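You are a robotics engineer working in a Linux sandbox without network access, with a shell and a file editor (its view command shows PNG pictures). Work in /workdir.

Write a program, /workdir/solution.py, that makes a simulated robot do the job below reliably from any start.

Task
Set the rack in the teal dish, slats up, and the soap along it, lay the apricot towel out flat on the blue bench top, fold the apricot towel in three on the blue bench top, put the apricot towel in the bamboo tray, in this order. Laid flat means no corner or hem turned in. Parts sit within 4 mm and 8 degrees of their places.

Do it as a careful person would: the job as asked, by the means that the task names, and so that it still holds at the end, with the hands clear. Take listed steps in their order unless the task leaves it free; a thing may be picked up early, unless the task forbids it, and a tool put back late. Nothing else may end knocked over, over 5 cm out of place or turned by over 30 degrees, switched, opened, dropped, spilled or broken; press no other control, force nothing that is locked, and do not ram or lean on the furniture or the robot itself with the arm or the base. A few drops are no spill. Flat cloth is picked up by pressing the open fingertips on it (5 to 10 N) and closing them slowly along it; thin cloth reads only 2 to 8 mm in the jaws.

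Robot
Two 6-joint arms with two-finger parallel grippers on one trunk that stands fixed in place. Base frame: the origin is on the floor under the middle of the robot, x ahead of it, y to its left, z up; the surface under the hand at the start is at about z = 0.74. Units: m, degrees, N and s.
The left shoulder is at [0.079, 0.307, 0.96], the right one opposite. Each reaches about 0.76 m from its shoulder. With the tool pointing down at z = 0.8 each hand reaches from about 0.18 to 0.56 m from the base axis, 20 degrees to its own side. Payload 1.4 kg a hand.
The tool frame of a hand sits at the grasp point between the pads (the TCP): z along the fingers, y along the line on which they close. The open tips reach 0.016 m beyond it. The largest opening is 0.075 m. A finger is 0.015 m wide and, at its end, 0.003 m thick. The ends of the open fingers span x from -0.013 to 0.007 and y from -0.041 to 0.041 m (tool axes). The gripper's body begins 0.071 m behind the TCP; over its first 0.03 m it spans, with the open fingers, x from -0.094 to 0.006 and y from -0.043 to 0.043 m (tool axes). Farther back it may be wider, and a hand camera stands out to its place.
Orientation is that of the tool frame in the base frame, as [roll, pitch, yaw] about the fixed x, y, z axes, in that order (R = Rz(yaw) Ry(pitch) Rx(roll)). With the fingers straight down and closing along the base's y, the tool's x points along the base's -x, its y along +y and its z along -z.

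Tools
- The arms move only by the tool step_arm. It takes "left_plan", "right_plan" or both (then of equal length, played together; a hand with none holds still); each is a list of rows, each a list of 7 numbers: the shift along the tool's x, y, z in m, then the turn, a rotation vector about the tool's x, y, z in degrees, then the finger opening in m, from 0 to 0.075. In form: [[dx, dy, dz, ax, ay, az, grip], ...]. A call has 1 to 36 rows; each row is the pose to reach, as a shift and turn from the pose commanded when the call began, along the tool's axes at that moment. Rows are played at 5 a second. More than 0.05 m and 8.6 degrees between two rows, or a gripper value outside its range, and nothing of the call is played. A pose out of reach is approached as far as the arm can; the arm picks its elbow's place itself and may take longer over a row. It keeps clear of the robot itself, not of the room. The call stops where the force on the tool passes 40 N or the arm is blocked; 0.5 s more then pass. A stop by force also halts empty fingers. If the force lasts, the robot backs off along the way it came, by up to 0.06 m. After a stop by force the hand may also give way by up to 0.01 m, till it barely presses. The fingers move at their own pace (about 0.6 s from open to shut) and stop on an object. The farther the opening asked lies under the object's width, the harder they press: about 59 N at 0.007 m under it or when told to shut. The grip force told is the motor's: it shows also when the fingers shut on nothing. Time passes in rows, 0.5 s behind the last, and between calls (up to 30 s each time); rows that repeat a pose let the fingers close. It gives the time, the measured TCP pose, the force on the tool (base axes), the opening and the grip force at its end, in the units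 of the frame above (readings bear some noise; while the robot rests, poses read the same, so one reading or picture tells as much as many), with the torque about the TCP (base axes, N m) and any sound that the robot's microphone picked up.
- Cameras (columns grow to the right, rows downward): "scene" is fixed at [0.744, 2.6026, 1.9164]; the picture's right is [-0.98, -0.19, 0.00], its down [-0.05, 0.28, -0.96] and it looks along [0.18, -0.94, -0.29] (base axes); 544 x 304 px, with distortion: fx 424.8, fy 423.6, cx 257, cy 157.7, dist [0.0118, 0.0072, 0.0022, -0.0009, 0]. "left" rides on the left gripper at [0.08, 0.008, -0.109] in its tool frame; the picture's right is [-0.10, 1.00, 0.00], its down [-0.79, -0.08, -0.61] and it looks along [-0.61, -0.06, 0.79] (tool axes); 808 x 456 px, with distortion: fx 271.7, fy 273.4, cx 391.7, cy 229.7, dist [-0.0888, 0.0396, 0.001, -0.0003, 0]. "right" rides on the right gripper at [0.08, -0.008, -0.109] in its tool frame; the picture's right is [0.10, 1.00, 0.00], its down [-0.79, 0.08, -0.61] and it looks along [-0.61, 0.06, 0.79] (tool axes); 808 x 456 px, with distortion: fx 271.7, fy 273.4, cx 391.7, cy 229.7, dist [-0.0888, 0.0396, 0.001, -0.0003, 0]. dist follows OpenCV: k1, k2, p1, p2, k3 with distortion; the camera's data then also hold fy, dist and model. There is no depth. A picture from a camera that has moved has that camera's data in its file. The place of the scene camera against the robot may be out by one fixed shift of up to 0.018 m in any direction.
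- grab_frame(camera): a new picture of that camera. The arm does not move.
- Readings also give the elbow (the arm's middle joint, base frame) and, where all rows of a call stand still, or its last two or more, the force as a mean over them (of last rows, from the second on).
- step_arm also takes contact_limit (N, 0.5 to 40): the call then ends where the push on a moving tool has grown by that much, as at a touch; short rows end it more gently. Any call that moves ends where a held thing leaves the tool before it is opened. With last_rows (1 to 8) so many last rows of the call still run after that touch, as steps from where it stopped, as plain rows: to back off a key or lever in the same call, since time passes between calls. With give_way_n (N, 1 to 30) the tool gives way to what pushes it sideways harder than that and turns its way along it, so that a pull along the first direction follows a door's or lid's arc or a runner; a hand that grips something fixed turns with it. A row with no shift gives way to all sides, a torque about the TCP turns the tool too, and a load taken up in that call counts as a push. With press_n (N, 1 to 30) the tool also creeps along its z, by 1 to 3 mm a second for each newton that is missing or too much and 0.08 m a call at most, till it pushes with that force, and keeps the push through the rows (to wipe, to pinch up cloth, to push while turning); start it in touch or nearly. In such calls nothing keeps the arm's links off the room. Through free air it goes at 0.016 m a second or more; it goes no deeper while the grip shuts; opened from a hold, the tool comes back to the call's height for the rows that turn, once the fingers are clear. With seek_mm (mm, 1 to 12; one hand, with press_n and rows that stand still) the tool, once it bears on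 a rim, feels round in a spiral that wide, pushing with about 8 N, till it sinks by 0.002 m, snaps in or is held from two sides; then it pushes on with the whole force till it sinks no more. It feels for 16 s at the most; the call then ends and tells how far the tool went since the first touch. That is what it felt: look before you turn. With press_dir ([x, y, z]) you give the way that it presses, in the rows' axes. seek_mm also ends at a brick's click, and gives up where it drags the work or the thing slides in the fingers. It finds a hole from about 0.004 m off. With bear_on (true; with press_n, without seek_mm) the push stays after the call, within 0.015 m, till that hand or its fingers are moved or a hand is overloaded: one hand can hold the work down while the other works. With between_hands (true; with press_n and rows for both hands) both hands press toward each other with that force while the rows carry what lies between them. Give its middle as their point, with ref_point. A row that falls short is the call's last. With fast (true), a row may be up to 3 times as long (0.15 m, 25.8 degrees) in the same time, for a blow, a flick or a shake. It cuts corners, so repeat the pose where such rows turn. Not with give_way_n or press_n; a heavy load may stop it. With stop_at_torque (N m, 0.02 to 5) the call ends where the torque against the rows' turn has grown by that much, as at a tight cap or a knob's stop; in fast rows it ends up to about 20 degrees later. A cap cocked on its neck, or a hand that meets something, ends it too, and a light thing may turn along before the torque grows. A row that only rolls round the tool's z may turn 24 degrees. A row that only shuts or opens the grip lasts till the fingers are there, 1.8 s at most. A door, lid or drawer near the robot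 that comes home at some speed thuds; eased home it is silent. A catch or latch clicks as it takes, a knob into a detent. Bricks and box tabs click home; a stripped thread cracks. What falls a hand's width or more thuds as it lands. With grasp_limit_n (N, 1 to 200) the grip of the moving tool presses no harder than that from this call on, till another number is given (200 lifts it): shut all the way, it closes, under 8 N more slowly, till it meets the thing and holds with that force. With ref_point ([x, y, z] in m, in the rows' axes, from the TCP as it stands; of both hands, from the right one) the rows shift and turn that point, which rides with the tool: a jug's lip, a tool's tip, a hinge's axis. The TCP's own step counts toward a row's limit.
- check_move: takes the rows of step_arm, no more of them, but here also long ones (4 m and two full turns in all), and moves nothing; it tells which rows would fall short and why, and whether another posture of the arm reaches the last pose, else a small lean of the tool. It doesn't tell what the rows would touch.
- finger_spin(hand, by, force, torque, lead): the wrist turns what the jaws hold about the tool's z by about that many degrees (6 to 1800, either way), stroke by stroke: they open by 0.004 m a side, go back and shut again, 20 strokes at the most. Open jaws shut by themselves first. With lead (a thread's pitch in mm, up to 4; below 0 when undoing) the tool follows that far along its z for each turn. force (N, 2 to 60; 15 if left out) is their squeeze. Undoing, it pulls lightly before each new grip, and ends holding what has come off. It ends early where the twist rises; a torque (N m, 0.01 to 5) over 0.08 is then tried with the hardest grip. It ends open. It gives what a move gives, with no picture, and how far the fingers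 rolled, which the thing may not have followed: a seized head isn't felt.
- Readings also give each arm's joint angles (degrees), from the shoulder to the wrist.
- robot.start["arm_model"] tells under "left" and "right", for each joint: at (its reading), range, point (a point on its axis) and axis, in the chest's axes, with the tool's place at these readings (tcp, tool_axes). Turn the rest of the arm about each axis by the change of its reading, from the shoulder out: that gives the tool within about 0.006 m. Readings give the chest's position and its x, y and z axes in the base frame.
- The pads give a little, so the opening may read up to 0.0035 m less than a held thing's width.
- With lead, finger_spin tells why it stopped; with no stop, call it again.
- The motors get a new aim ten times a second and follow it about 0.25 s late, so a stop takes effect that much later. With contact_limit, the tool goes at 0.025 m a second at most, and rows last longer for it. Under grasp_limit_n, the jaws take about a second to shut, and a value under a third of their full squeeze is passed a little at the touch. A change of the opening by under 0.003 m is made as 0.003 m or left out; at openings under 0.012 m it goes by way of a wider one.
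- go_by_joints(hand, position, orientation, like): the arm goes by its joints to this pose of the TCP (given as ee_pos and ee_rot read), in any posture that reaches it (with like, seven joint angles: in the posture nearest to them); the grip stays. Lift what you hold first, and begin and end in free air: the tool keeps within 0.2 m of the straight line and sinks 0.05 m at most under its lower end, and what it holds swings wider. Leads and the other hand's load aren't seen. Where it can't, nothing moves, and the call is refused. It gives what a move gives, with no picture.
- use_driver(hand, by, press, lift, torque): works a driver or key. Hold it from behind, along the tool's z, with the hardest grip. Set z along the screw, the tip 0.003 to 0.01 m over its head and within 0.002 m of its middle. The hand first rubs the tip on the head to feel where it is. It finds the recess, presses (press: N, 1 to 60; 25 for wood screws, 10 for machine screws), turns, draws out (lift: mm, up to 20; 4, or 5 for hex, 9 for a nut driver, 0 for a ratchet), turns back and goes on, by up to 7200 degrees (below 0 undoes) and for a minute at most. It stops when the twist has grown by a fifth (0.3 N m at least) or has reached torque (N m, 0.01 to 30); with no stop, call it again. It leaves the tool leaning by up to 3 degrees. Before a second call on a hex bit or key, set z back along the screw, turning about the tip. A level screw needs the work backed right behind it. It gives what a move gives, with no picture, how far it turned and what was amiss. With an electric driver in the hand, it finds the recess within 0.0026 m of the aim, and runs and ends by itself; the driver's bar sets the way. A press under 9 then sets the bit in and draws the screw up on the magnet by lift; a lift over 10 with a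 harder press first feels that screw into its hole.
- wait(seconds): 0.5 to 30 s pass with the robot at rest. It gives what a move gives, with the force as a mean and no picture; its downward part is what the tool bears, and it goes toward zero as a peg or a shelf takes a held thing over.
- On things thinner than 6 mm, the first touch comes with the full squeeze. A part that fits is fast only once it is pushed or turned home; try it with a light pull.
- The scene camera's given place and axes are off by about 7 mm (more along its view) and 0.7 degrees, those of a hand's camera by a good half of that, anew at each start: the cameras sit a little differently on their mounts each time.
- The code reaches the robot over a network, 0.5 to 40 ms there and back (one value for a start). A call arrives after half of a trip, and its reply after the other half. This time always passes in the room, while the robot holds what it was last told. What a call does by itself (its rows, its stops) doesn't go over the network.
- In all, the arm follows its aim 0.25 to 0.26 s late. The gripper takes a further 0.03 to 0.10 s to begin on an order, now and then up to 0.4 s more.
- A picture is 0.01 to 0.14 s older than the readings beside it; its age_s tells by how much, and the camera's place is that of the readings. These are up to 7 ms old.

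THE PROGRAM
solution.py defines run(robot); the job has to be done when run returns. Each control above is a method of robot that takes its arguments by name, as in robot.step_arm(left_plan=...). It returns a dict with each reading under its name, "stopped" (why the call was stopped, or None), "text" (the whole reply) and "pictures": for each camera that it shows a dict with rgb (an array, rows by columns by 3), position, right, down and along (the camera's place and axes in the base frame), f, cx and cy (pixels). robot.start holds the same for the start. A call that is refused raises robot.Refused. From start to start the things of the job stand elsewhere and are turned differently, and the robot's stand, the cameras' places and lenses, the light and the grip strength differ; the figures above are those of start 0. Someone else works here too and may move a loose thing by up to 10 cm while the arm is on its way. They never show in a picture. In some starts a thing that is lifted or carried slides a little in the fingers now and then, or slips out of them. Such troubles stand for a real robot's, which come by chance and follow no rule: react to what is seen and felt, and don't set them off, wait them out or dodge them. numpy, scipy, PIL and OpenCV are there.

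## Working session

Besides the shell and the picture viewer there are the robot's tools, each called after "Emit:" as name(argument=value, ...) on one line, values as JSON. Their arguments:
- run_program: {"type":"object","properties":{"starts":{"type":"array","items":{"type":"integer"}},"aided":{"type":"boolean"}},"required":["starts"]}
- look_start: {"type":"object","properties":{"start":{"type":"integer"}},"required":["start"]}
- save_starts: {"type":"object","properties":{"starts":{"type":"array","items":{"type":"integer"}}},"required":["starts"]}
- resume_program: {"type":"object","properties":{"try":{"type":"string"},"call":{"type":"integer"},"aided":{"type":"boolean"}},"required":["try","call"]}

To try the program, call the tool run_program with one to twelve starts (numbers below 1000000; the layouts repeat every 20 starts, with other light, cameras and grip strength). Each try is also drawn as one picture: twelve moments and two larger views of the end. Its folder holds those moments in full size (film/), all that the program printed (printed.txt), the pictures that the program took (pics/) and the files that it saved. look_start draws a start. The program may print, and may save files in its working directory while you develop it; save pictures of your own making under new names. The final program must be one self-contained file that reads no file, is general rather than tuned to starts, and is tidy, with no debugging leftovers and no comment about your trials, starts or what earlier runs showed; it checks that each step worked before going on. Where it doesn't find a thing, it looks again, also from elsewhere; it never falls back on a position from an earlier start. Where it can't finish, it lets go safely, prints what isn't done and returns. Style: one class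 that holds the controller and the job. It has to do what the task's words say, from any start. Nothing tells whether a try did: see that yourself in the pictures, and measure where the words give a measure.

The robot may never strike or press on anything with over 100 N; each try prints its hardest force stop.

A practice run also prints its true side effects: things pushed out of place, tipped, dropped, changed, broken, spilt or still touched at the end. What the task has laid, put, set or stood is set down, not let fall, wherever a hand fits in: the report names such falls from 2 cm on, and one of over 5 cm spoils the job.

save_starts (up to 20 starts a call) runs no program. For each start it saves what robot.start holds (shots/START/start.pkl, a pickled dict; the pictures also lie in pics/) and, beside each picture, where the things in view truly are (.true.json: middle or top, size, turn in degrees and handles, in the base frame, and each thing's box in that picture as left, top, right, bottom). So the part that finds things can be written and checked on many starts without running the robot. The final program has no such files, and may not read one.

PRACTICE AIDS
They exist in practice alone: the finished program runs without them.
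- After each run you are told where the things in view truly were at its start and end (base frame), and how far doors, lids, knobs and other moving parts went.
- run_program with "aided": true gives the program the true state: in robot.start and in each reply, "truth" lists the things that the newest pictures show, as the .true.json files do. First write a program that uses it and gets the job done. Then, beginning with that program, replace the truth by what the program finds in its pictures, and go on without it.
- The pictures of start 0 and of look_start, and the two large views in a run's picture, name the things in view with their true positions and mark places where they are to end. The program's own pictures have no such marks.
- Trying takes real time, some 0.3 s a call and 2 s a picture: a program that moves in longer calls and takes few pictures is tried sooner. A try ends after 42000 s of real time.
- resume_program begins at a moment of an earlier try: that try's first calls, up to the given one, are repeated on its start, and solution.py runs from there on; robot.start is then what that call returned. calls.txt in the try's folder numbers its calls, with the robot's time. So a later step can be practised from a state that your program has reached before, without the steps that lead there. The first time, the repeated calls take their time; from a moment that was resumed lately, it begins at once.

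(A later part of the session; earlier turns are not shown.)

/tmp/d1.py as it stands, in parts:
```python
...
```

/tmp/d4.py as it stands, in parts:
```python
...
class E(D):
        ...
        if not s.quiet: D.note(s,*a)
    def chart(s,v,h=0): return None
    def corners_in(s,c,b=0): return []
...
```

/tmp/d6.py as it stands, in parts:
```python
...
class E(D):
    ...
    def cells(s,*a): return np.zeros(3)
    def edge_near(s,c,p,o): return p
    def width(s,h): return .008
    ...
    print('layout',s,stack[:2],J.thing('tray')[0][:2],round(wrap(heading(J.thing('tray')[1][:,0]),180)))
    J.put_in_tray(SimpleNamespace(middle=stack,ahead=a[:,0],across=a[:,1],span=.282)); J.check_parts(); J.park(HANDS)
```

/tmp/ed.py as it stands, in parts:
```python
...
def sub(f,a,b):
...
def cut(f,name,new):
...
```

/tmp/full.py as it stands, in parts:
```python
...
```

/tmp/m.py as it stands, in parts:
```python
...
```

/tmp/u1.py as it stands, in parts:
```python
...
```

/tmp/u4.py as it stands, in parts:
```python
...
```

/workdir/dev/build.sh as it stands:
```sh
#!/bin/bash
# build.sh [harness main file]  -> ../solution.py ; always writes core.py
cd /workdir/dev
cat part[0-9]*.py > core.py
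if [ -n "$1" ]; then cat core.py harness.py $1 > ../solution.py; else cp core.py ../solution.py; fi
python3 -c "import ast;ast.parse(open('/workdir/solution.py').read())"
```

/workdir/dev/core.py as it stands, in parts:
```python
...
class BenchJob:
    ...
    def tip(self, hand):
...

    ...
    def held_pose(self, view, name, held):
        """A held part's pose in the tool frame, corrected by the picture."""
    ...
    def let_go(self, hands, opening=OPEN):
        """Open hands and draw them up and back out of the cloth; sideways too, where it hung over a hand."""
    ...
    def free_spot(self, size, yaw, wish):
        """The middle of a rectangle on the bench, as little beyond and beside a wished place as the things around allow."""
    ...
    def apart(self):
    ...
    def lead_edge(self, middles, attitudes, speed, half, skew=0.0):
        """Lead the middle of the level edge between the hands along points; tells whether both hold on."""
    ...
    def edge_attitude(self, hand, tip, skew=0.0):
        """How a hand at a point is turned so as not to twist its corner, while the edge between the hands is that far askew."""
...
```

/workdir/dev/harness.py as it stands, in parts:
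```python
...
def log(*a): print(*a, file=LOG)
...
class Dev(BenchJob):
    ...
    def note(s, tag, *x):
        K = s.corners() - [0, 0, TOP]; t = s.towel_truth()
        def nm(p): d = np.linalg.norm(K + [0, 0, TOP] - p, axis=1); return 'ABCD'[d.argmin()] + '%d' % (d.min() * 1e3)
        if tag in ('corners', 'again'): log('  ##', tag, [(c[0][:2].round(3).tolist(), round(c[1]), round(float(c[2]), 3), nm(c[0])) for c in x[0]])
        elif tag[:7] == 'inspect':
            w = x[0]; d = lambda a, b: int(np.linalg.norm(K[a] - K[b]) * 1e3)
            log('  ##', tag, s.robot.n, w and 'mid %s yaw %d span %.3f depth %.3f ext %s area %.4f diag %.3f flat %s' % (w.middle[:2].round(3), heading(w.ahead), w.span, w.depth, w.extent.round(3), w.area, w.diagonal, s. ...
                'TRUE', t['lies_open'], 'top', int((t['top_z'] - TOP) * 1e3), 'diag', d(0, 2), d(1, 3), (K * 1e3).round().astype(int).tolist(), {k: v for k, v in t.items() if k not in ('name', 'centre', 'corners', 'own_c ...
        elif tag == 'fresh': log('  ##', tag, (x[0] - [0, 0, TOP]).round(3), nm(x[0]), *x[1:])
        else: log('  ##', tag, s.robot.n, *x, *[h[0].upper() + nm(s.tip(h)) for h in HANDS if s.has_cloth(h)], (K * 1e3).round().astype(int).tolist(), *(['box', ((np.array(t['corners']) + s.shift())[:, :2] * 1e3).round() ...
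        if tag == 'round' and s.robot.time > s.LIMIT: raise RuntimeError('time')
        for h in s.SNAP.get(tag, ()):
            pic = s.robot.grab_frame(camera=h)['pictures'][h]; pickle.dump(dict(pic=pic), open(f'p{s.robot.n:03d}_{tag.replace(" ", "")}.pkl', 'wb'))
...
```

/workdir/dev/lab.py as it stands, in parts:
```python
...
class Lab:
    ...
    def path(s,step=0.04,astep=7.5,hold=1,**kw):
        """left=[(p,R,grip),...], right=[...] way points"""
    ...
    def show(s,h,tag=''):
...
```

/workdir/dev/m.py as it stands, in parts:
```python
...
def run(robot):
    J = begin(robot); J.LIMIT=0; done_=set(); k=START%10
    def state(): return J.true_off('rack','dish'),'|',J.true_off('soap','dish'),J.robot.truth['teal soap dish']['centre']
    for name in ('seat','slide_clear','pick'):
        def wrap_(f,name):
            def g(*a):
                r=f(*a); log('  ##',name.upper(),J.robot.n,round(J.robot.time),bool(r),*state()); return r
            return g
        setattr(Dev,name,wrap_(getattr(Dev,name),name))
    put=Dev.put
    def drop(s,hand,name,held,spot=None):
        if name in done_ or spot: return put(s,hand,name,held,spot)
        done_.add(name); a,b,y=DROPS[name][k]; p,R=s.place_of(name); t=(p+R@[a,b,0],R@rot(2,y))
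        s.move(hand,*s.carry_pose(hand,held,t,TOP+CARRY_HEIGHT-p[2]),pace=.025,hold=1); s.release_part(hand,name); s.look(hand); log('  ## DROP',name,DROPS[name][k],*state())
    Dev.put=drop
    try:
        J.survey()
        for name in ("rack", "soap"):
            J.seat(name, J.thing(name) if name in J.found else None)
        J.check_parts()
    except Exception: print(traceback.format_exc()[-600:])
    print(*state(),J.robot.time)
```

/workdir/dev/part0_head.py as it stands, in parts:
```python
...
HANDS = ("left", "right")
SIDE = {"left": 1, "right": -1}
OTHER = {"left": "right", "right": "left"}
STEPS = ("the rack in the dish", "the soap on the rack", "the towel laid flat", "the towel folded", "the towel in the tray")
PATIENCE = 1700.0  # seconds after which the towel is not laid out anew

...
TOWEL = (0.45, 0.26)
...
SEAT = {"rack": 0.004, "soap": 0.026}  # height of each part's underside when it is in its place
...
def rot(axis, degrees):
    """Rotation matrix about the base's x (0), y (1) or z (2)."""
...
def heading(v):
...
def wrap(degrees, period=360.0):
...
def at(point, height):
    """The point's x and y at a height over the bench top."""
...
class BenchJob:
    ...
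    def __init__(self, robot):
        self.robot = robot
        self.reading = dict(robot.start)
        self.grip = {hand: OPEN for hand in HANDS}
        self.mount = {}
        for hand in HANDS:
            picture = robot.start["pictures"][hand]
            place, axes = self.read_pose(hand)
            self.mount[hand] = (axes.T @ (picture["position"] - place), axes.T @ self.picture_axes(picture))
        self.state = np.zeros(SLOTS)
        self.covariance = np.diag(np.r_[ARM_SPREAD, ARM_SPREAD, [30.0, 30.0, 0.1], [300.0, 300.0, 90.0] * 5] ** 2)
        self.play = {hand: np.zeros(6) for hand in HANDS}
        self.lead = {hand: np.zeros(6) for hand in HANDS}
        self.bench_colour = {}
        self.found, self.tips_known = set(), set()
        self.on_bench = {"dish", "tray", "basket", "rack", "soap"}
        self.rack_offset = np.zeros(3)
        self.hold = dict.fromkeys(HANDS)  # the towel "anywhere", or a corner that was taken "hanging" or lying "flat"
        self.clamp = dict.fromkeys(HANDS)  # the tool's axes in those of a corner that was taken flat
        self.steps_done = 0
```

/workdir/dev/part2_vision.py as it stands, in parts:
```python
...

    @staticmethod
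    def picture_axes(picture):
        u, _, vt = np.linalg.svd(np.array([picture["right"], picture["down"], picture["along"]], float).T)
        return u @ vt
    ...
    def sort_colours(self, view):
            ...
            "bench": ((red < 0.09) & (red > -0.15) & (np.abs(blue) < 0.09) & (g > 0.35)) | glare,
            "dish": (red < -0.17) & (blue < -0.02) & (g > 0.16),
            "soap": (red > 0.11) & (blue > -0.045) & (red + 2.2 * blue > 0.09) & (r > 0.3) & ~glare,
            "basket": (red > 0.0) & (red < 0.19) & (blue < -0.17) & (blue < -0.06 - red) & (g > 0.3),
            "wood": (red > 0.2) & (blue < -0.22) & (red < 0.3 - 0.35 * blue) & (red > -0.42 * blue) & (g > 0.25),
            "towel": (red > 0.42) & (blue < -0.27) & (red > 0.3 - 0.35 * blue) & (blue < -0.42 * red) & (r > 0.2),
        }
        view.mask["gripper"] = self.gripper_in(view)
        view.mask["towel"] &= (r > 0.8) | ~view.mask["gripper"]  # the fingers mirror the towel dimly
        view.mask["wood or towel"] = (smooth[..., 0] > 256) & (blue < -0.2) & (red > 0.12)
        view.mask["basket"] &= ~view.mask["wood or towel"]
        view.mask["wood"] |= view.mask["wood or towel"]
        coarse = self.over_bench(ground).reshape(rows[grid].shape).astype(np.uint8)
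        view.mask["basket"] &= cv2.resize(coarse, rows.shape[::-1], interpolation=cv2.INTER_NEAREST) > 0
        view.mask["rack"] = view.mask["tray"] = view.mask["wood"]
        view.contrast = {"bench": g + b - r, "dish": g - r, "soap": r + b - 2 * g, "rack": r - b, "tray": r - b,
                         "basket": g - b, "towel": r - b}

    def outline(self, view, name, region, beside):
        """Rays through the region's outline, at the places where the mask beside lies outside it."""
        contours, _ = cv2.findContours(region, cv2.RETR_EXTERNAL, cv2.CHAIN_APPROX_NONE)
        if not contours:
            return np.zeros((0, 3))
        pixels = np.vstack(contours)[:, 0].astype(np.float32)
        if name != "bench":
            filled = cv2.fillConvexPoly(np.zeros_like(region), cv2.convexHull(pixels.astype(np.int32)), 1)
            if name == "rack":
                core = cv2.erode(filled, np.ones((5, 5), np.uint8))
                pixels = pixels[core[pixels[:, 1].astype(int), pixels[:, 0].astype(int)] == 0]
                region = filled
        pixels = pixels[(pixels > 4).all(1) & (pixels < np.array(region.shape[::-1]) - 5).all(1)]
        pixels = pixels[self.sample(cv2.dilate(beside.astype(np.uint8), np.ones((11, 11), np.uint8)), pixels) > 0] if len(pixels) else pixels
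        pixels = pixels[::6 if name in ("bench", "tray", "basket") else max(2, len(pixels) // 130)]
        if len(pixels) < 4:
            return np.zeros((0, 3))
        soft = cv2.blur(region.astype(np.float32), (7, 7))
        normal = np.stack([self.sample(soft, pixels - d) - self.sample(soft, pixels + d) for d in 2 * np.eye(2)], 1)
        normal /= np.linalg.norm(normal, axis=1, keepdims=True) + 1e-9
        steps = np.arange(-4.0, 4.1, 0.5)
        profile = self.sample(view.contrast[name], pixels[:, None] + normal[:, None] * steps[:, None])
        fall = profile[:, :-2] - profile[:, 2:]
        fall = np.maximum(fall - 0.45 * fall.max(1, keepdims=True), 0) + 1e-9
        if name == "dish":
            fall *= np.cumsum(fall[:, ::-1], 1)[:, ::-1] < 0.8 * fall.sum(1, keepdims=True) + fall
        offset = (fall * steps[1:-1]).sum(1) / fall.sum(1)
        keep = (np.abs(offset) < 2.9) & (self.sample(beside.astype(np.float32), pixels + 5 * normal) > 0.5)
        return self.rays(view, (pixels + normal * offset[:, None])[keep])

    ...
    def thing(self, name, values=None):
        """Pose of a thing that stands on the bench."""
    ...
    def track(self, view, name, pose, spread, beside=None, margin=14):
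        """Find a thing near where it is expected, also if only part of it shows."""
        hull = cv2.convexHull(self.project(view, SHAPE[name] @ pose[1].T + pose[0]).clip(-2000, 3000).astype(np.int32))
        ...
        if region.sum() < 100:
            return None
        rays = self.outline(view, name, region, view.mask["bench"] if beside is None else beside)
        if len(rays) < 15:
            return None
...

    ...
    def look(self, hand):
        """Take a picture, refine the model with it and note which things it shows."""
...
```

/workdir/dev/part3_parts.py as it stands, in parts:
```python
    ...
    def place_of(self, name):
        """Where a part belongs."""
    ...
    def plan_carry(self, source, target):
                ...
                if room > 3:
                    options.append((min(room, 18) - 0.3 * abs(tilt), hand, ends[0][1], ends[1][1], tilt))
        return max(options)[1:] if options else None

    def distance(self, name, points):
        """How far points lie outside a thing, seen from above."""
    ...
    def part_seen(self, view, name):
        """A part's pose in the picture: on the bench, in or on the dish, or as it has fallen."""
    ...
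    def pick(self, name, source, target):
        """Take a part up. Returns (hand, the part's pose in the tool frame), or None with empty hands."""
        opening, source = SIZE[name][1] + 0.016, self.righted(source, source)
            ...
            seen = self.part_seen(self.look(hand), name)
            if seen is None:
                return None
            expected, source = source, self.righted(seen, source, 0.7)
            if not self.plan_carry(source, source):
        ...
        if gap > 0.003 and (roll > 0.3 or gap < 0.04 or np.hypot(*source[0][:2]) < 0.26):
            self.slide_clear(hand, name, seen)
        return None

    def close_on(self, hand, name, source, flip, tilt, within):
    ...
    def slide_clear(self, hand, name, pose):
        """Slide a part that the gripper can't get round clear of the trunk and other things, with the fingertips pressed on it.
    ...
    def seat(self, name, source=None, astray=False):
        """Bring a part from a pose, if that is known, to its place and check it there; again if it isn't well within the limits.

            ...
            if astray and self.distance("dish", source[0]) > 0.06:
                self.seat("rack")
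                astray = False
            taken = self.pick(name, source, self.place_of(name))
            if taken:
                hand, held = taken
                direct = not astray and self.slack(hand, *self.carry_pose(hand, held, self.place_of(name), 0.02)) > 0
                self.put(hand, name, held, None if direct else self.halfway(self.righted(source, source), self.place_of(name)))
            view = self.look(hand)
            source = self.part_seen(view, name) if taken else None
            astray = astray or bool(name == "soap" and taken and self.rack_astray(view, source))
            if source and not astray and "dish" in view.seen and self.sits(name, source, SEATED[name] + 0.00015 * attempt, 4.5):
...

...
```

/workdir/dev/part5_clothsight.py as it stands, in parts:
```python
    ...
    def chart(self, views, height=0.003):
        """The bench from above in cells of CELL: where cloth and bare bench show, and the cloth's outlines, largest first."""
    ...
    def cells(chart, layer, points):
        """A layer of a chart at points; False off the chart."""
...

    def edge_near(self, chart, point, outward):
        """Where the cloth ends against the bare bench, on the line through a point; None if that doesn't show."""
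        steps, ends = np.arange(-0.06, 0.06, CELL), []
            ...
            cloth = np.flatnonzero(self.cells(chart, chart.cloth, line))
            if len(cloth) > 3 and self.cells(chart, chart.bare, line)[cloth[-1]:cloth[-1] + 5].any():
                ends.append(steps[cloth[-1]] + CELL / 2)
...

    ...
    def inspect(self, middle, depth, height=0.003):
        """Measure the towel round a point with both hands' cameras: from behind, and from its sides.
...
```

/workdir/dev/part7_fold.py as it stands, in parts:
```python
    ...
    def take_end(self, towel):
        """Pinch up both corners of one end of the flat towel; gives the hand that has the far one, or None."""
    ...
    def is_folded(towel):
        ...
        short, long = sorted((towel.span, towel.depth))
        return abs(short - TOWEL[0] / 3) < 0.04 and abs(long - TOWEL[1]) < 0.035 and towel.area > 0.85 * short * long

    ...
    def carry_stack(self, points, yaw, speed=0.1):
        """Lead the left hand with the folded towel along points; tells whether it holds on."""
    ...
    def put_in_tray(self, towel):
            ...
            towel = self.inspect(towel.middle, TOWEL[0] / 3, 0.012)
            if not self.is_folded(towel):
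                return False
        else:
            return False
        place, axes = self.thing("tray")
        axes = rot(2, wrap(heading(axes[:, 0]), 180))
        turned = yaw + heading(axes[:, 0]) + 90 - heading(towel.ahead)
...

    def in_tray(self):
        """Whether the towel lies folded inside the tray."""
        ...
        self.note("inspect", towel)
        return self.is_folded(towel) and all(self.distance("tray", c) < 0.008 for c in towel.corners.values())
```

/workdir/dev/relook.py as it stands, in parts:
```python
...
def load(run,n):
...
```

View /tmp/z.png

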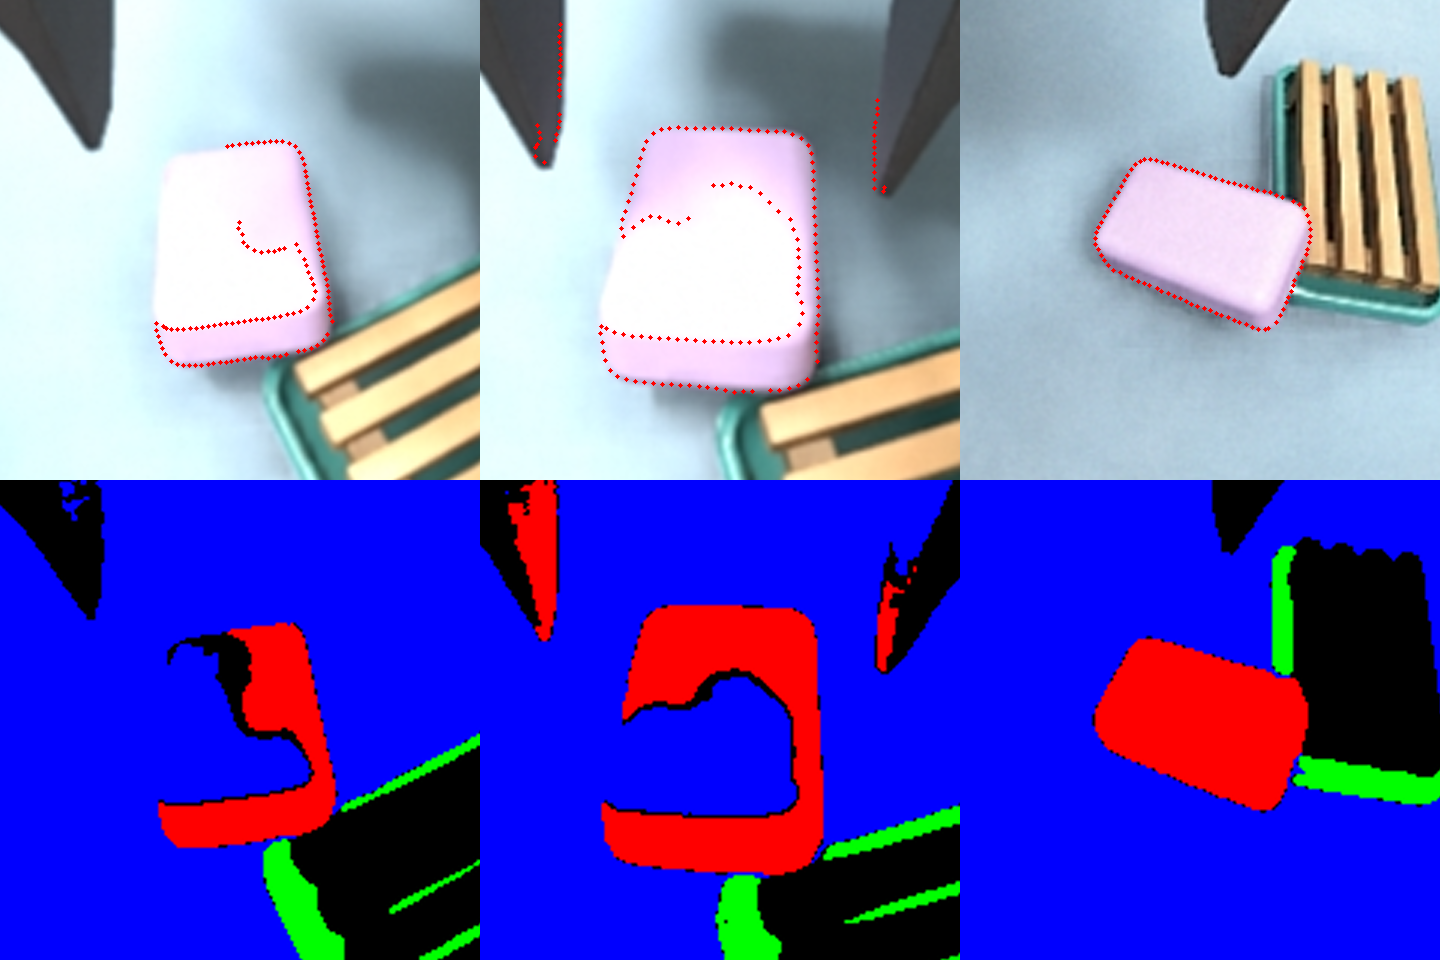

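```bash
cd /workdir/dev; export PYTHONPATH=$PYTHONPATH:.; mkdir -p old42; cp part*.py old42/; python3 - <<'E'
from ed import *
sub('part2_vision.py','''        view.mask["towel"] &= (r > 0.8) | ~view.mask["gripper"]  # the fingers mirror the towel dimly
''','''        for name, least in (("towel", 0.8), ("soap", 0.5)):
            view.mask[name] &= (r > least) | ~view.mask["gripper"]  # the fingers mirror them dimly
''')
sub('part2_vision.py','''        if name != "bench":
            filled = cv2.fillConvexPoly(np.zeros_like(region), cv2.convexHull(pixels.astype(np.int32)), 1)
            if name == "rack":
                core = cv2.erode(filled, np.ones((5, 5), np.uint8))
                pixels = pixels[core[pixels[:, 1].astype(int), pixels[:, 0].astype(int)] == 0]
                region = filled
''','''        if name in SEAT:  # gaps between the slats and glare on the soap don't count
            region = cv2.fillConvexPoly(np.zeros_like(region), cv2.convexHull(pixels.astype(np.int32)), 1)
            core = cv2.erode(region, np.ones((5, 5), np.uint8))
            pixels = pixels[core[pixels[:, 1].astype(int), pixels[:, 0].astype(int)] == 0]
''')
sub('part0_head.py','''        self.rack_offset = np.zeros(3)
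''','''        self.rack_offset = np.zeros(3)
        self.missed_with = None  # the hand that last failed to take a part up
''')
sub('part3_parts.py','options.append((min(room, 18) - 0.3 * abs(tilt), hand,','options.append((min(room, 18) - 0.3 * abs(tilt) - 20 * (hand == self.missed_with), hand,')
sub('part3_parts.py','''"""Take a part up. Returns (hand, the part's pose in the tool frame), or None with empty hands."""''','''"""Take a part up. Gives the hand that tried, and the part's pose in its tool frame or None."""''')
sub('part3_parts.py','''            if seen is None:
                return None
''','''            if seen is None:
                return hand, None
''')
sub('part3_parts.py','''        else:
            return None
        gap, roll''','''        else:
            return hand, None
        gap, roll''')
sub('part3_parts.py','''            self.slide_clear(hand, name, seen)
        return None
''','''            self.slide_clear(hand, name, seen)
        return hand, None
''')
sub('part3_parts.py','''                self.seat("rack")
''','''                self.seat("rack", self.place_of("rack"))
''')
sub('part3_parts.py','''            taken = self.pick(name, source, self.place_of(name))
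            if taken:
                hand, held = taken
''','''            hand, held = self.pick(name, source, self.place_of(name))
            self.missed_with = None if held else hand
            if held:
''')
sub('part3_parts.py','''            source = self.part_seen(view, name) if taken else None
            astray = astray or bool(name == "soap" and taken and''','''            source = self.part_seen(view, name) if held else None
            astray = astray or bool(name == "soap" and held and''')
sub('part0_head.py','PATIENCE = 1700.0','PATIENCE = 2600.0')
sub('part5_clothsight.py','''    def edge_near(self, chart, point, outward):
        """Where the cloth ends against the bare bench, on the line through a point; None if that doesn't show."""''','''    def edge_near(self, chart, point, outward, on_bench=True):
        """Where the cloth ends, on the line through a point; None if that doesn't show."""''')
sub('part5_clothsight.py','''if len(cloth) > 3 and self.cells(chart, chart.bare, line)[cloth[-1]:cloth[-1] + 5].any():''','''if len(cloth) > 3 and (not on_bench or self.cells(chart, chart.bare, line)[cloth[-1]:cloth[-1] + 5].any()):''')
cut('part7_fold.py','fold','''    def lead_end(self, hand, half, legs):
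        """Lead the end that the hands hold, one hand by its far corner, along legs (points, skew, speed); tells whether both hold on."""
        for middles, skew, speed in legs:
            attitudes = {h: self.edge_attitude(h, middles[-1] + half * SIDE[h] * rot(2, skew)[:, 1], skew) for h in HANDS}
            if abs(skew) > 60:
                attitudes[OTHER[hand]] = 50, 10 * SIDE[hand], 0  # keeps the wrist that reaches across from the other arm
            if not self.lead_edge(middles, attitudes, speed, half, skew):
                return False
            self.note("stroke")
        return True

    def fold(self, towel):
        """Lift the flat towel by one end and lower it to and fro, so that it lies in three layers; gives its measures, or None.

        The second and the third layer are steered over where the first one is seen to have landed.
        """
        hand = self.take_end(towel)
        if hand is None:
            return None
        side, half = SIDE[hand], min(self.apart() / 2 + 0.004, TOWEL[1] / 2 - 0.02)
        start, skew = (self.tip("left") + self.tip("right")) / 2, -15.0 * side
        stack = self.free_spot((TOWEL[0] / 3 + 0.02, TOWEL[1] + 0.02), skew, (0.56, -0.02 * side))
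        ahead, aside = rot(2, skew)[:, 0], side * rot(2, skew)[:, 1]
        peeled, over = at(start + [0.02, -0.1 * side, 0.0], 0.28), stack + 0.017 * aside  # the free end hangs toward the near corner
        self.note("end", round(half, 3), stack)
        if not self.lead_end(hand, half, (
                ([at(start, 0.07), at(start + [0.015, -0.025 * side, 0.0], 0.11)], -84 * side, 0.11),
                ([peeled], -65 * side, 0.13),
                ([at((peeled + stack) / 2, 0.43)], -45 * side, 0.13),
                ([at(over + 0.02 * ahead, 0.48)], skew, 0.11),
                ([at(over + 0.06 * ahead, 0.455)], skew, 0.08),
                ([at(over + 0.06 * ahead, 0.435), at((over + stack) / 2 - 0.078 * ahead, 0.315)], skew, 0.09))):
            return None
        expected = stack + 0.015 * ahead + TOWEL[1] / 2 * aside
        edge = self.edge_near(self.chart([self.look(OTHER[hand])]), expected, aside)
        self.note("first", stack, ahead, aside, None if edge is None else (edge - expected) @ aside)
        if edge is not None:
            stack = stack + edge - expected
        if not self.lead_end(hand, half, (([at(stack + 0.067 * ahead, 0.165)], skew, 0.09),
                                          ([at(stack - 0.05 * ahead, 0.045), at(stack - 0.062 * ahead, 0.028)], skew, 0.09))):
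            return None
        self.let_go(HANDS, 0.035)
        self.note("stroke")
        towel = self.inspect(stack, TOWEL[0] / 3, 0.012)
        return towel if self.is_folded(towel) else None
''')
sub('part7_fold.py','''    @staticmethod
    def is_folded(towel):
        """Whether the towel's outline is a neat rectangle of its width by a third of its length."""''','''    def is_folded(self, towel, margin=0.035):
        """Whether the towel's outline is a neat rectangle of its width by a third of its length; the later, the less strictly."""''')
sub('part7_fold.py','''        return abs(short - TOWEL[0] / 3) < 0.04 and abs(long - TOWEL[1]) < 0.035 and towel.area > 0.85 * short * long''',
'''        margin += 0.02 * (self.reading["time_s"] / PATIENCE) ** 2
        return abs(short - TOWEL[0] / 3) < 0.04 and abs(long - TOWEL[1]) < margin and towel.area > 0.85 * short * long''')
sub('part7_fold.py','''            if not self.is_folded(towel):
                return False
        else:''','''            if not self.is_folded(towel, 0.04):
                return False
        else:''')
s=open('part7_fold.py').read()
a=s.index('''        place, axes = self.thing("tray")
        axes = rot(2, wrap('''); b=s.index('    def in_tray')
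s=s[:a]+'''        held = self.carry_stack([at(self.tip(hand) - 0.02 * towel.across, 0.33)], yaw) and self.lay_in_tray(towel, yaw)
        self.let_go([hand], 0.04)
        return held and self.in_tray()

    def lay_in_tray(self, towel, yaw):
        """Lower the hanging stack into the tray, and once more if its free end lands aside; tells whether the hand holds on.

        The free end touches down while the hand comes back, so that it trails.
        """
        place, axes = self.thing("tray")
        axes = rot(2, wrap(heading(axes[:, 0]), 180))
        turned = yaw + heading(axes[:, 0]) + 90 - heading(towel.ahead)
        steps = np.array([(0.14, 0.32), (0.14, 0.28), (0.115, 0.235), (0.075, 0.18), (-0.015, 0.125), (-0.085, 0.07), (-0.115, 0.04),
                          (-0.115, 0.022)])
        asides, back = np.array([0.007, 0.018]), []
        for _ in range(3):
            lower = [at(place + axes @ [ahead, np.interp(ahead, (-0.085, 0.075), asides), 0.0], up) for ahead, up in steps]
            if not (self.carry_stack(back + lower[:1], turned) and self.carry_stack(lower[1:], turned, 0.08)):
                return False
            expected = place + axes @ [0.065, towel.depth / 2, 0.0]
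            edge = self.edge_near(self.chart([self.look("left")], 0.016), expected, axes[:, 1], on_bench=False)
            stray = 0.0 if edge is None else (edge - expected) @ axes[:, 1]
            self.note("down", edge is not None, round(stray, 4), asides)
            if abs(stray) < 0.011:
                break
            asides, back = asides + np.clip(stray, -0.03, 0.03) * np.array([0.3, -1.3]), lower[:1:-1]
        return True

'''+s[b:]
s=s.replace('return self.is_folded(towel) and all(self.distance("tray", c) < 0.008','return self.is_folded(towel, 0.042) and all(self.distance("tray", c) < 0.008')
open('part7_fold.py','w').write(s)
s=open('harness.py').read()
s=s.replace("""        elif tag == 'fresh':""","""        elif tag == 'first':
            st, ah, asd, e = x; log('  ## first', s.robot.n, 'seen', e and round(e * 1e3), 'TRUE low corners (ahead, aside)', [(round((k - st) @ ah * 1e3), round((k - st) @ asd * 1e3), round(k[2] * 1e3)) for k in sorted(K, key=lambda k: k[2])[:2]])
        elif tag == 'fresh':""")
open('harness.py','w').write(s)
E
./build.sh; python3 /tmp/u4.py | grep -v '^\[\['; python3 /tmp/u1.py | grep fallen; python3 /tmp/u3.py
```

```text
042_start512 54 {'bench', 'dish'} [([0.341, 0.049], 0.068, 0.049, 1739)]
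   track None
   seat ([0.338, 0.047, 0.763], np.float64(0.173), 63, 75, array([1. , 0.4, 2.9, 0. , 0. , 1.1]))
   bench ([0.348, 0.052, 0.728], np.float64(0.218), 55, 64, array([1.5, 0.5, 2.8, 0. , 0. , 1.5]))
   fallen ([0.335, 0.042, 0.756], np.float64(0.005), 75, 75, array([2.7, 0.8, 1.9, 2.8, 1.8, 1. ]))
042_start512 64 {'bench', 'dish'} [([0.342, 0.05], 0.071, 0.05, 3301)]
   track None
   seat None
   bench None
   fallen ([0.336, 0.042, 0.755], np.float64(0.007), 124, 124, array([1.2, 0.4, 0.9, 1.4, 0.9, 0.6]))
042_start512 60 {'basket', 'tray', 'bench', 'dish'} [([0.344, 0.043], 0.077, 0.055, 2771)]
   track None
   seat ([0.338, 0.047, 0.758], np.float64(0.15), 92, 92, array([0.5, 1.2, 2.5, 0. , 0. , 1.2]))
   bench ([0.342, 0.044, 0.746], np.float64(0.09), 72, 72, array([1.1, 1. , 3. , 0. , 0. , 1.3]))
   fallen ([0.336, 0.044, 0.757], np.float64(0.003), 92, 92, array([1.5, 1.8, 2.5, 5.9, 3.7, 1.9]))
   fallen ([0.382, -0.03, 0.747], np.float64(0.009), 83, 83, array([1.6, 1.4, 1.7, 2.5, 2.4, 2.2]))
   fallen ([0.326, -0.092, 0.754], np.float64(0.061), 60, 60, array([0.9, 0.9, 1.2, 1.8, 0.9, 0.5]))
   fallen None
251 none 66
bench near 32 [0.95, 1.7, 2.5] [0.0, 0.0, 180.0]
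bench far 101 [1.46, 9.98, 489.11] [0.0, 4.4, 180.0]
seated near 22 [0.75, 1.44, 2.05] [1.8, 4.7, 5.3]
```

```bash
cd /workdir/dev; export PYTHONPATH=$PYTHONPATH:.; cat > /tmp/u5.py <<'E'
from relook import *
import os
from multiprocessing import Pool
def one(a):
    run,n=a; d=pickle.load(open(glob.glob(f'/workdir/runs/{run}/p{n:03d}_*.pkl')[0],'rb')); h=d['cam']; t=d['truth'].get('lavender guest soap')
    if d['job']['grip'][h]!=0 or not .037<d['job']['reading'][h+'_gripper_width']<.0455 or not t or t['centre'][2]<.776: return []
    J,v,T=load(run,n)
    c=np.array(t['centre'])-T['teal soap dish']['centre']+J.thing('dish')[0]+[0,0,.008]
    if 'dish' not in v.seen: return []
    p,R=v.tool; A=rot(2,t['yaw']); held=(R.T@(c-[0,0,.012]-p)*[1,0,1]+[.003,0,0],R.T@A); g=J.held_pose(v,'soap',held)
    if g is held: return [None]
    return [(p+R@g[0]+R@g[1][:,2]*.012-c)@A*1e3]
if __name__=='__main__':
    jobs=[]
    for d in sorted(glob.glob('/workdir/runs/04[01]*')+glob.glob('/workdir/runs/037_start3*')):
        jobs+=[(os.path.basename(d),int(os.path.basename(f)[1:4])) for f in sorted(glob.glob(d+'/p0[0-9][0-9]_[lr]*'))[6:]]
    R=sum(Pool(2).map(one,jobs),[]); E=np.array([r for r in R if r is not None])
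    print(len(R),len(E),'rms',np.sqrt((E**2).mean(0)).round(2).tolist(),'max',np.abs(E).max(0).round(1).tolist())
E
python3 /tmp/u5.py; cp core.py /tmp/core_new.py; cat old40/part*.py > core.py; python3 /tmp/u5.py; cp /tmp/core_new.py core.py
sed -i 's/    def chart(s,v,h=0): return None/    def chart(s,v,h=0): return None\n    def edge_near(s,c,p,o,on_bench=True): return p+.03*o/' /tmp/d4.py; timeout 200 python3 /tmp/d4.py q 8 11 14 2>&1 | tail
sed -i 's/def edge_near(s,c,p,o): return p/def edge_near(s,c,p,o,on_bench=True): return p+(0 if on_bench else .02)*o/; s/span=.282))/span=.282,depth=.155))/; s/ J.check_parts();//' /tmp/d6.py;  timeout 200 python3 /tmp/d6.py 8 11 14 2 2>&1 | tail -20
```

```text
66 66 rms [0.83, 0.56, 0.58] max [1.8, 1.5, 1.4]
66 65 rms [0.81, 0.58, 0.63] max [1.7, 1.6, 1.7]
layout 8 [ 0.47  -0.077]
  sim 57.4 gap 0.065
layout 11 [0.52  0.121]
  sim 60.3 gap 0.023
layout 14 [0.44 0.09]
   CAMERA right 0.025 ['fold', 'take_end', 'take_corner', 'pinch']
  sim 57.0 gap 0.071
layout 8 [ 0.585 -0.02 ] [0.53  0.359] 4
layout 11 [0.62 0.05] [0.532 0.622] 1
layout 14 [0.56 0.03] [0.379 0.476] -5
layout 2 [ 0.56 -0.02] [0.37  0.478] 5
```

```bash
cd /workdir/dev; sed -i 's/J.LIMIT=0/J.LIMIT=1100/' /tmp/full.py; cp /tmp/full.py full.py; cp /tmp/m1.py m_drop.py; cat g_common.py /tmp/full.py > m.py; ./build.sh m.py
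```

```text
(no output)
```

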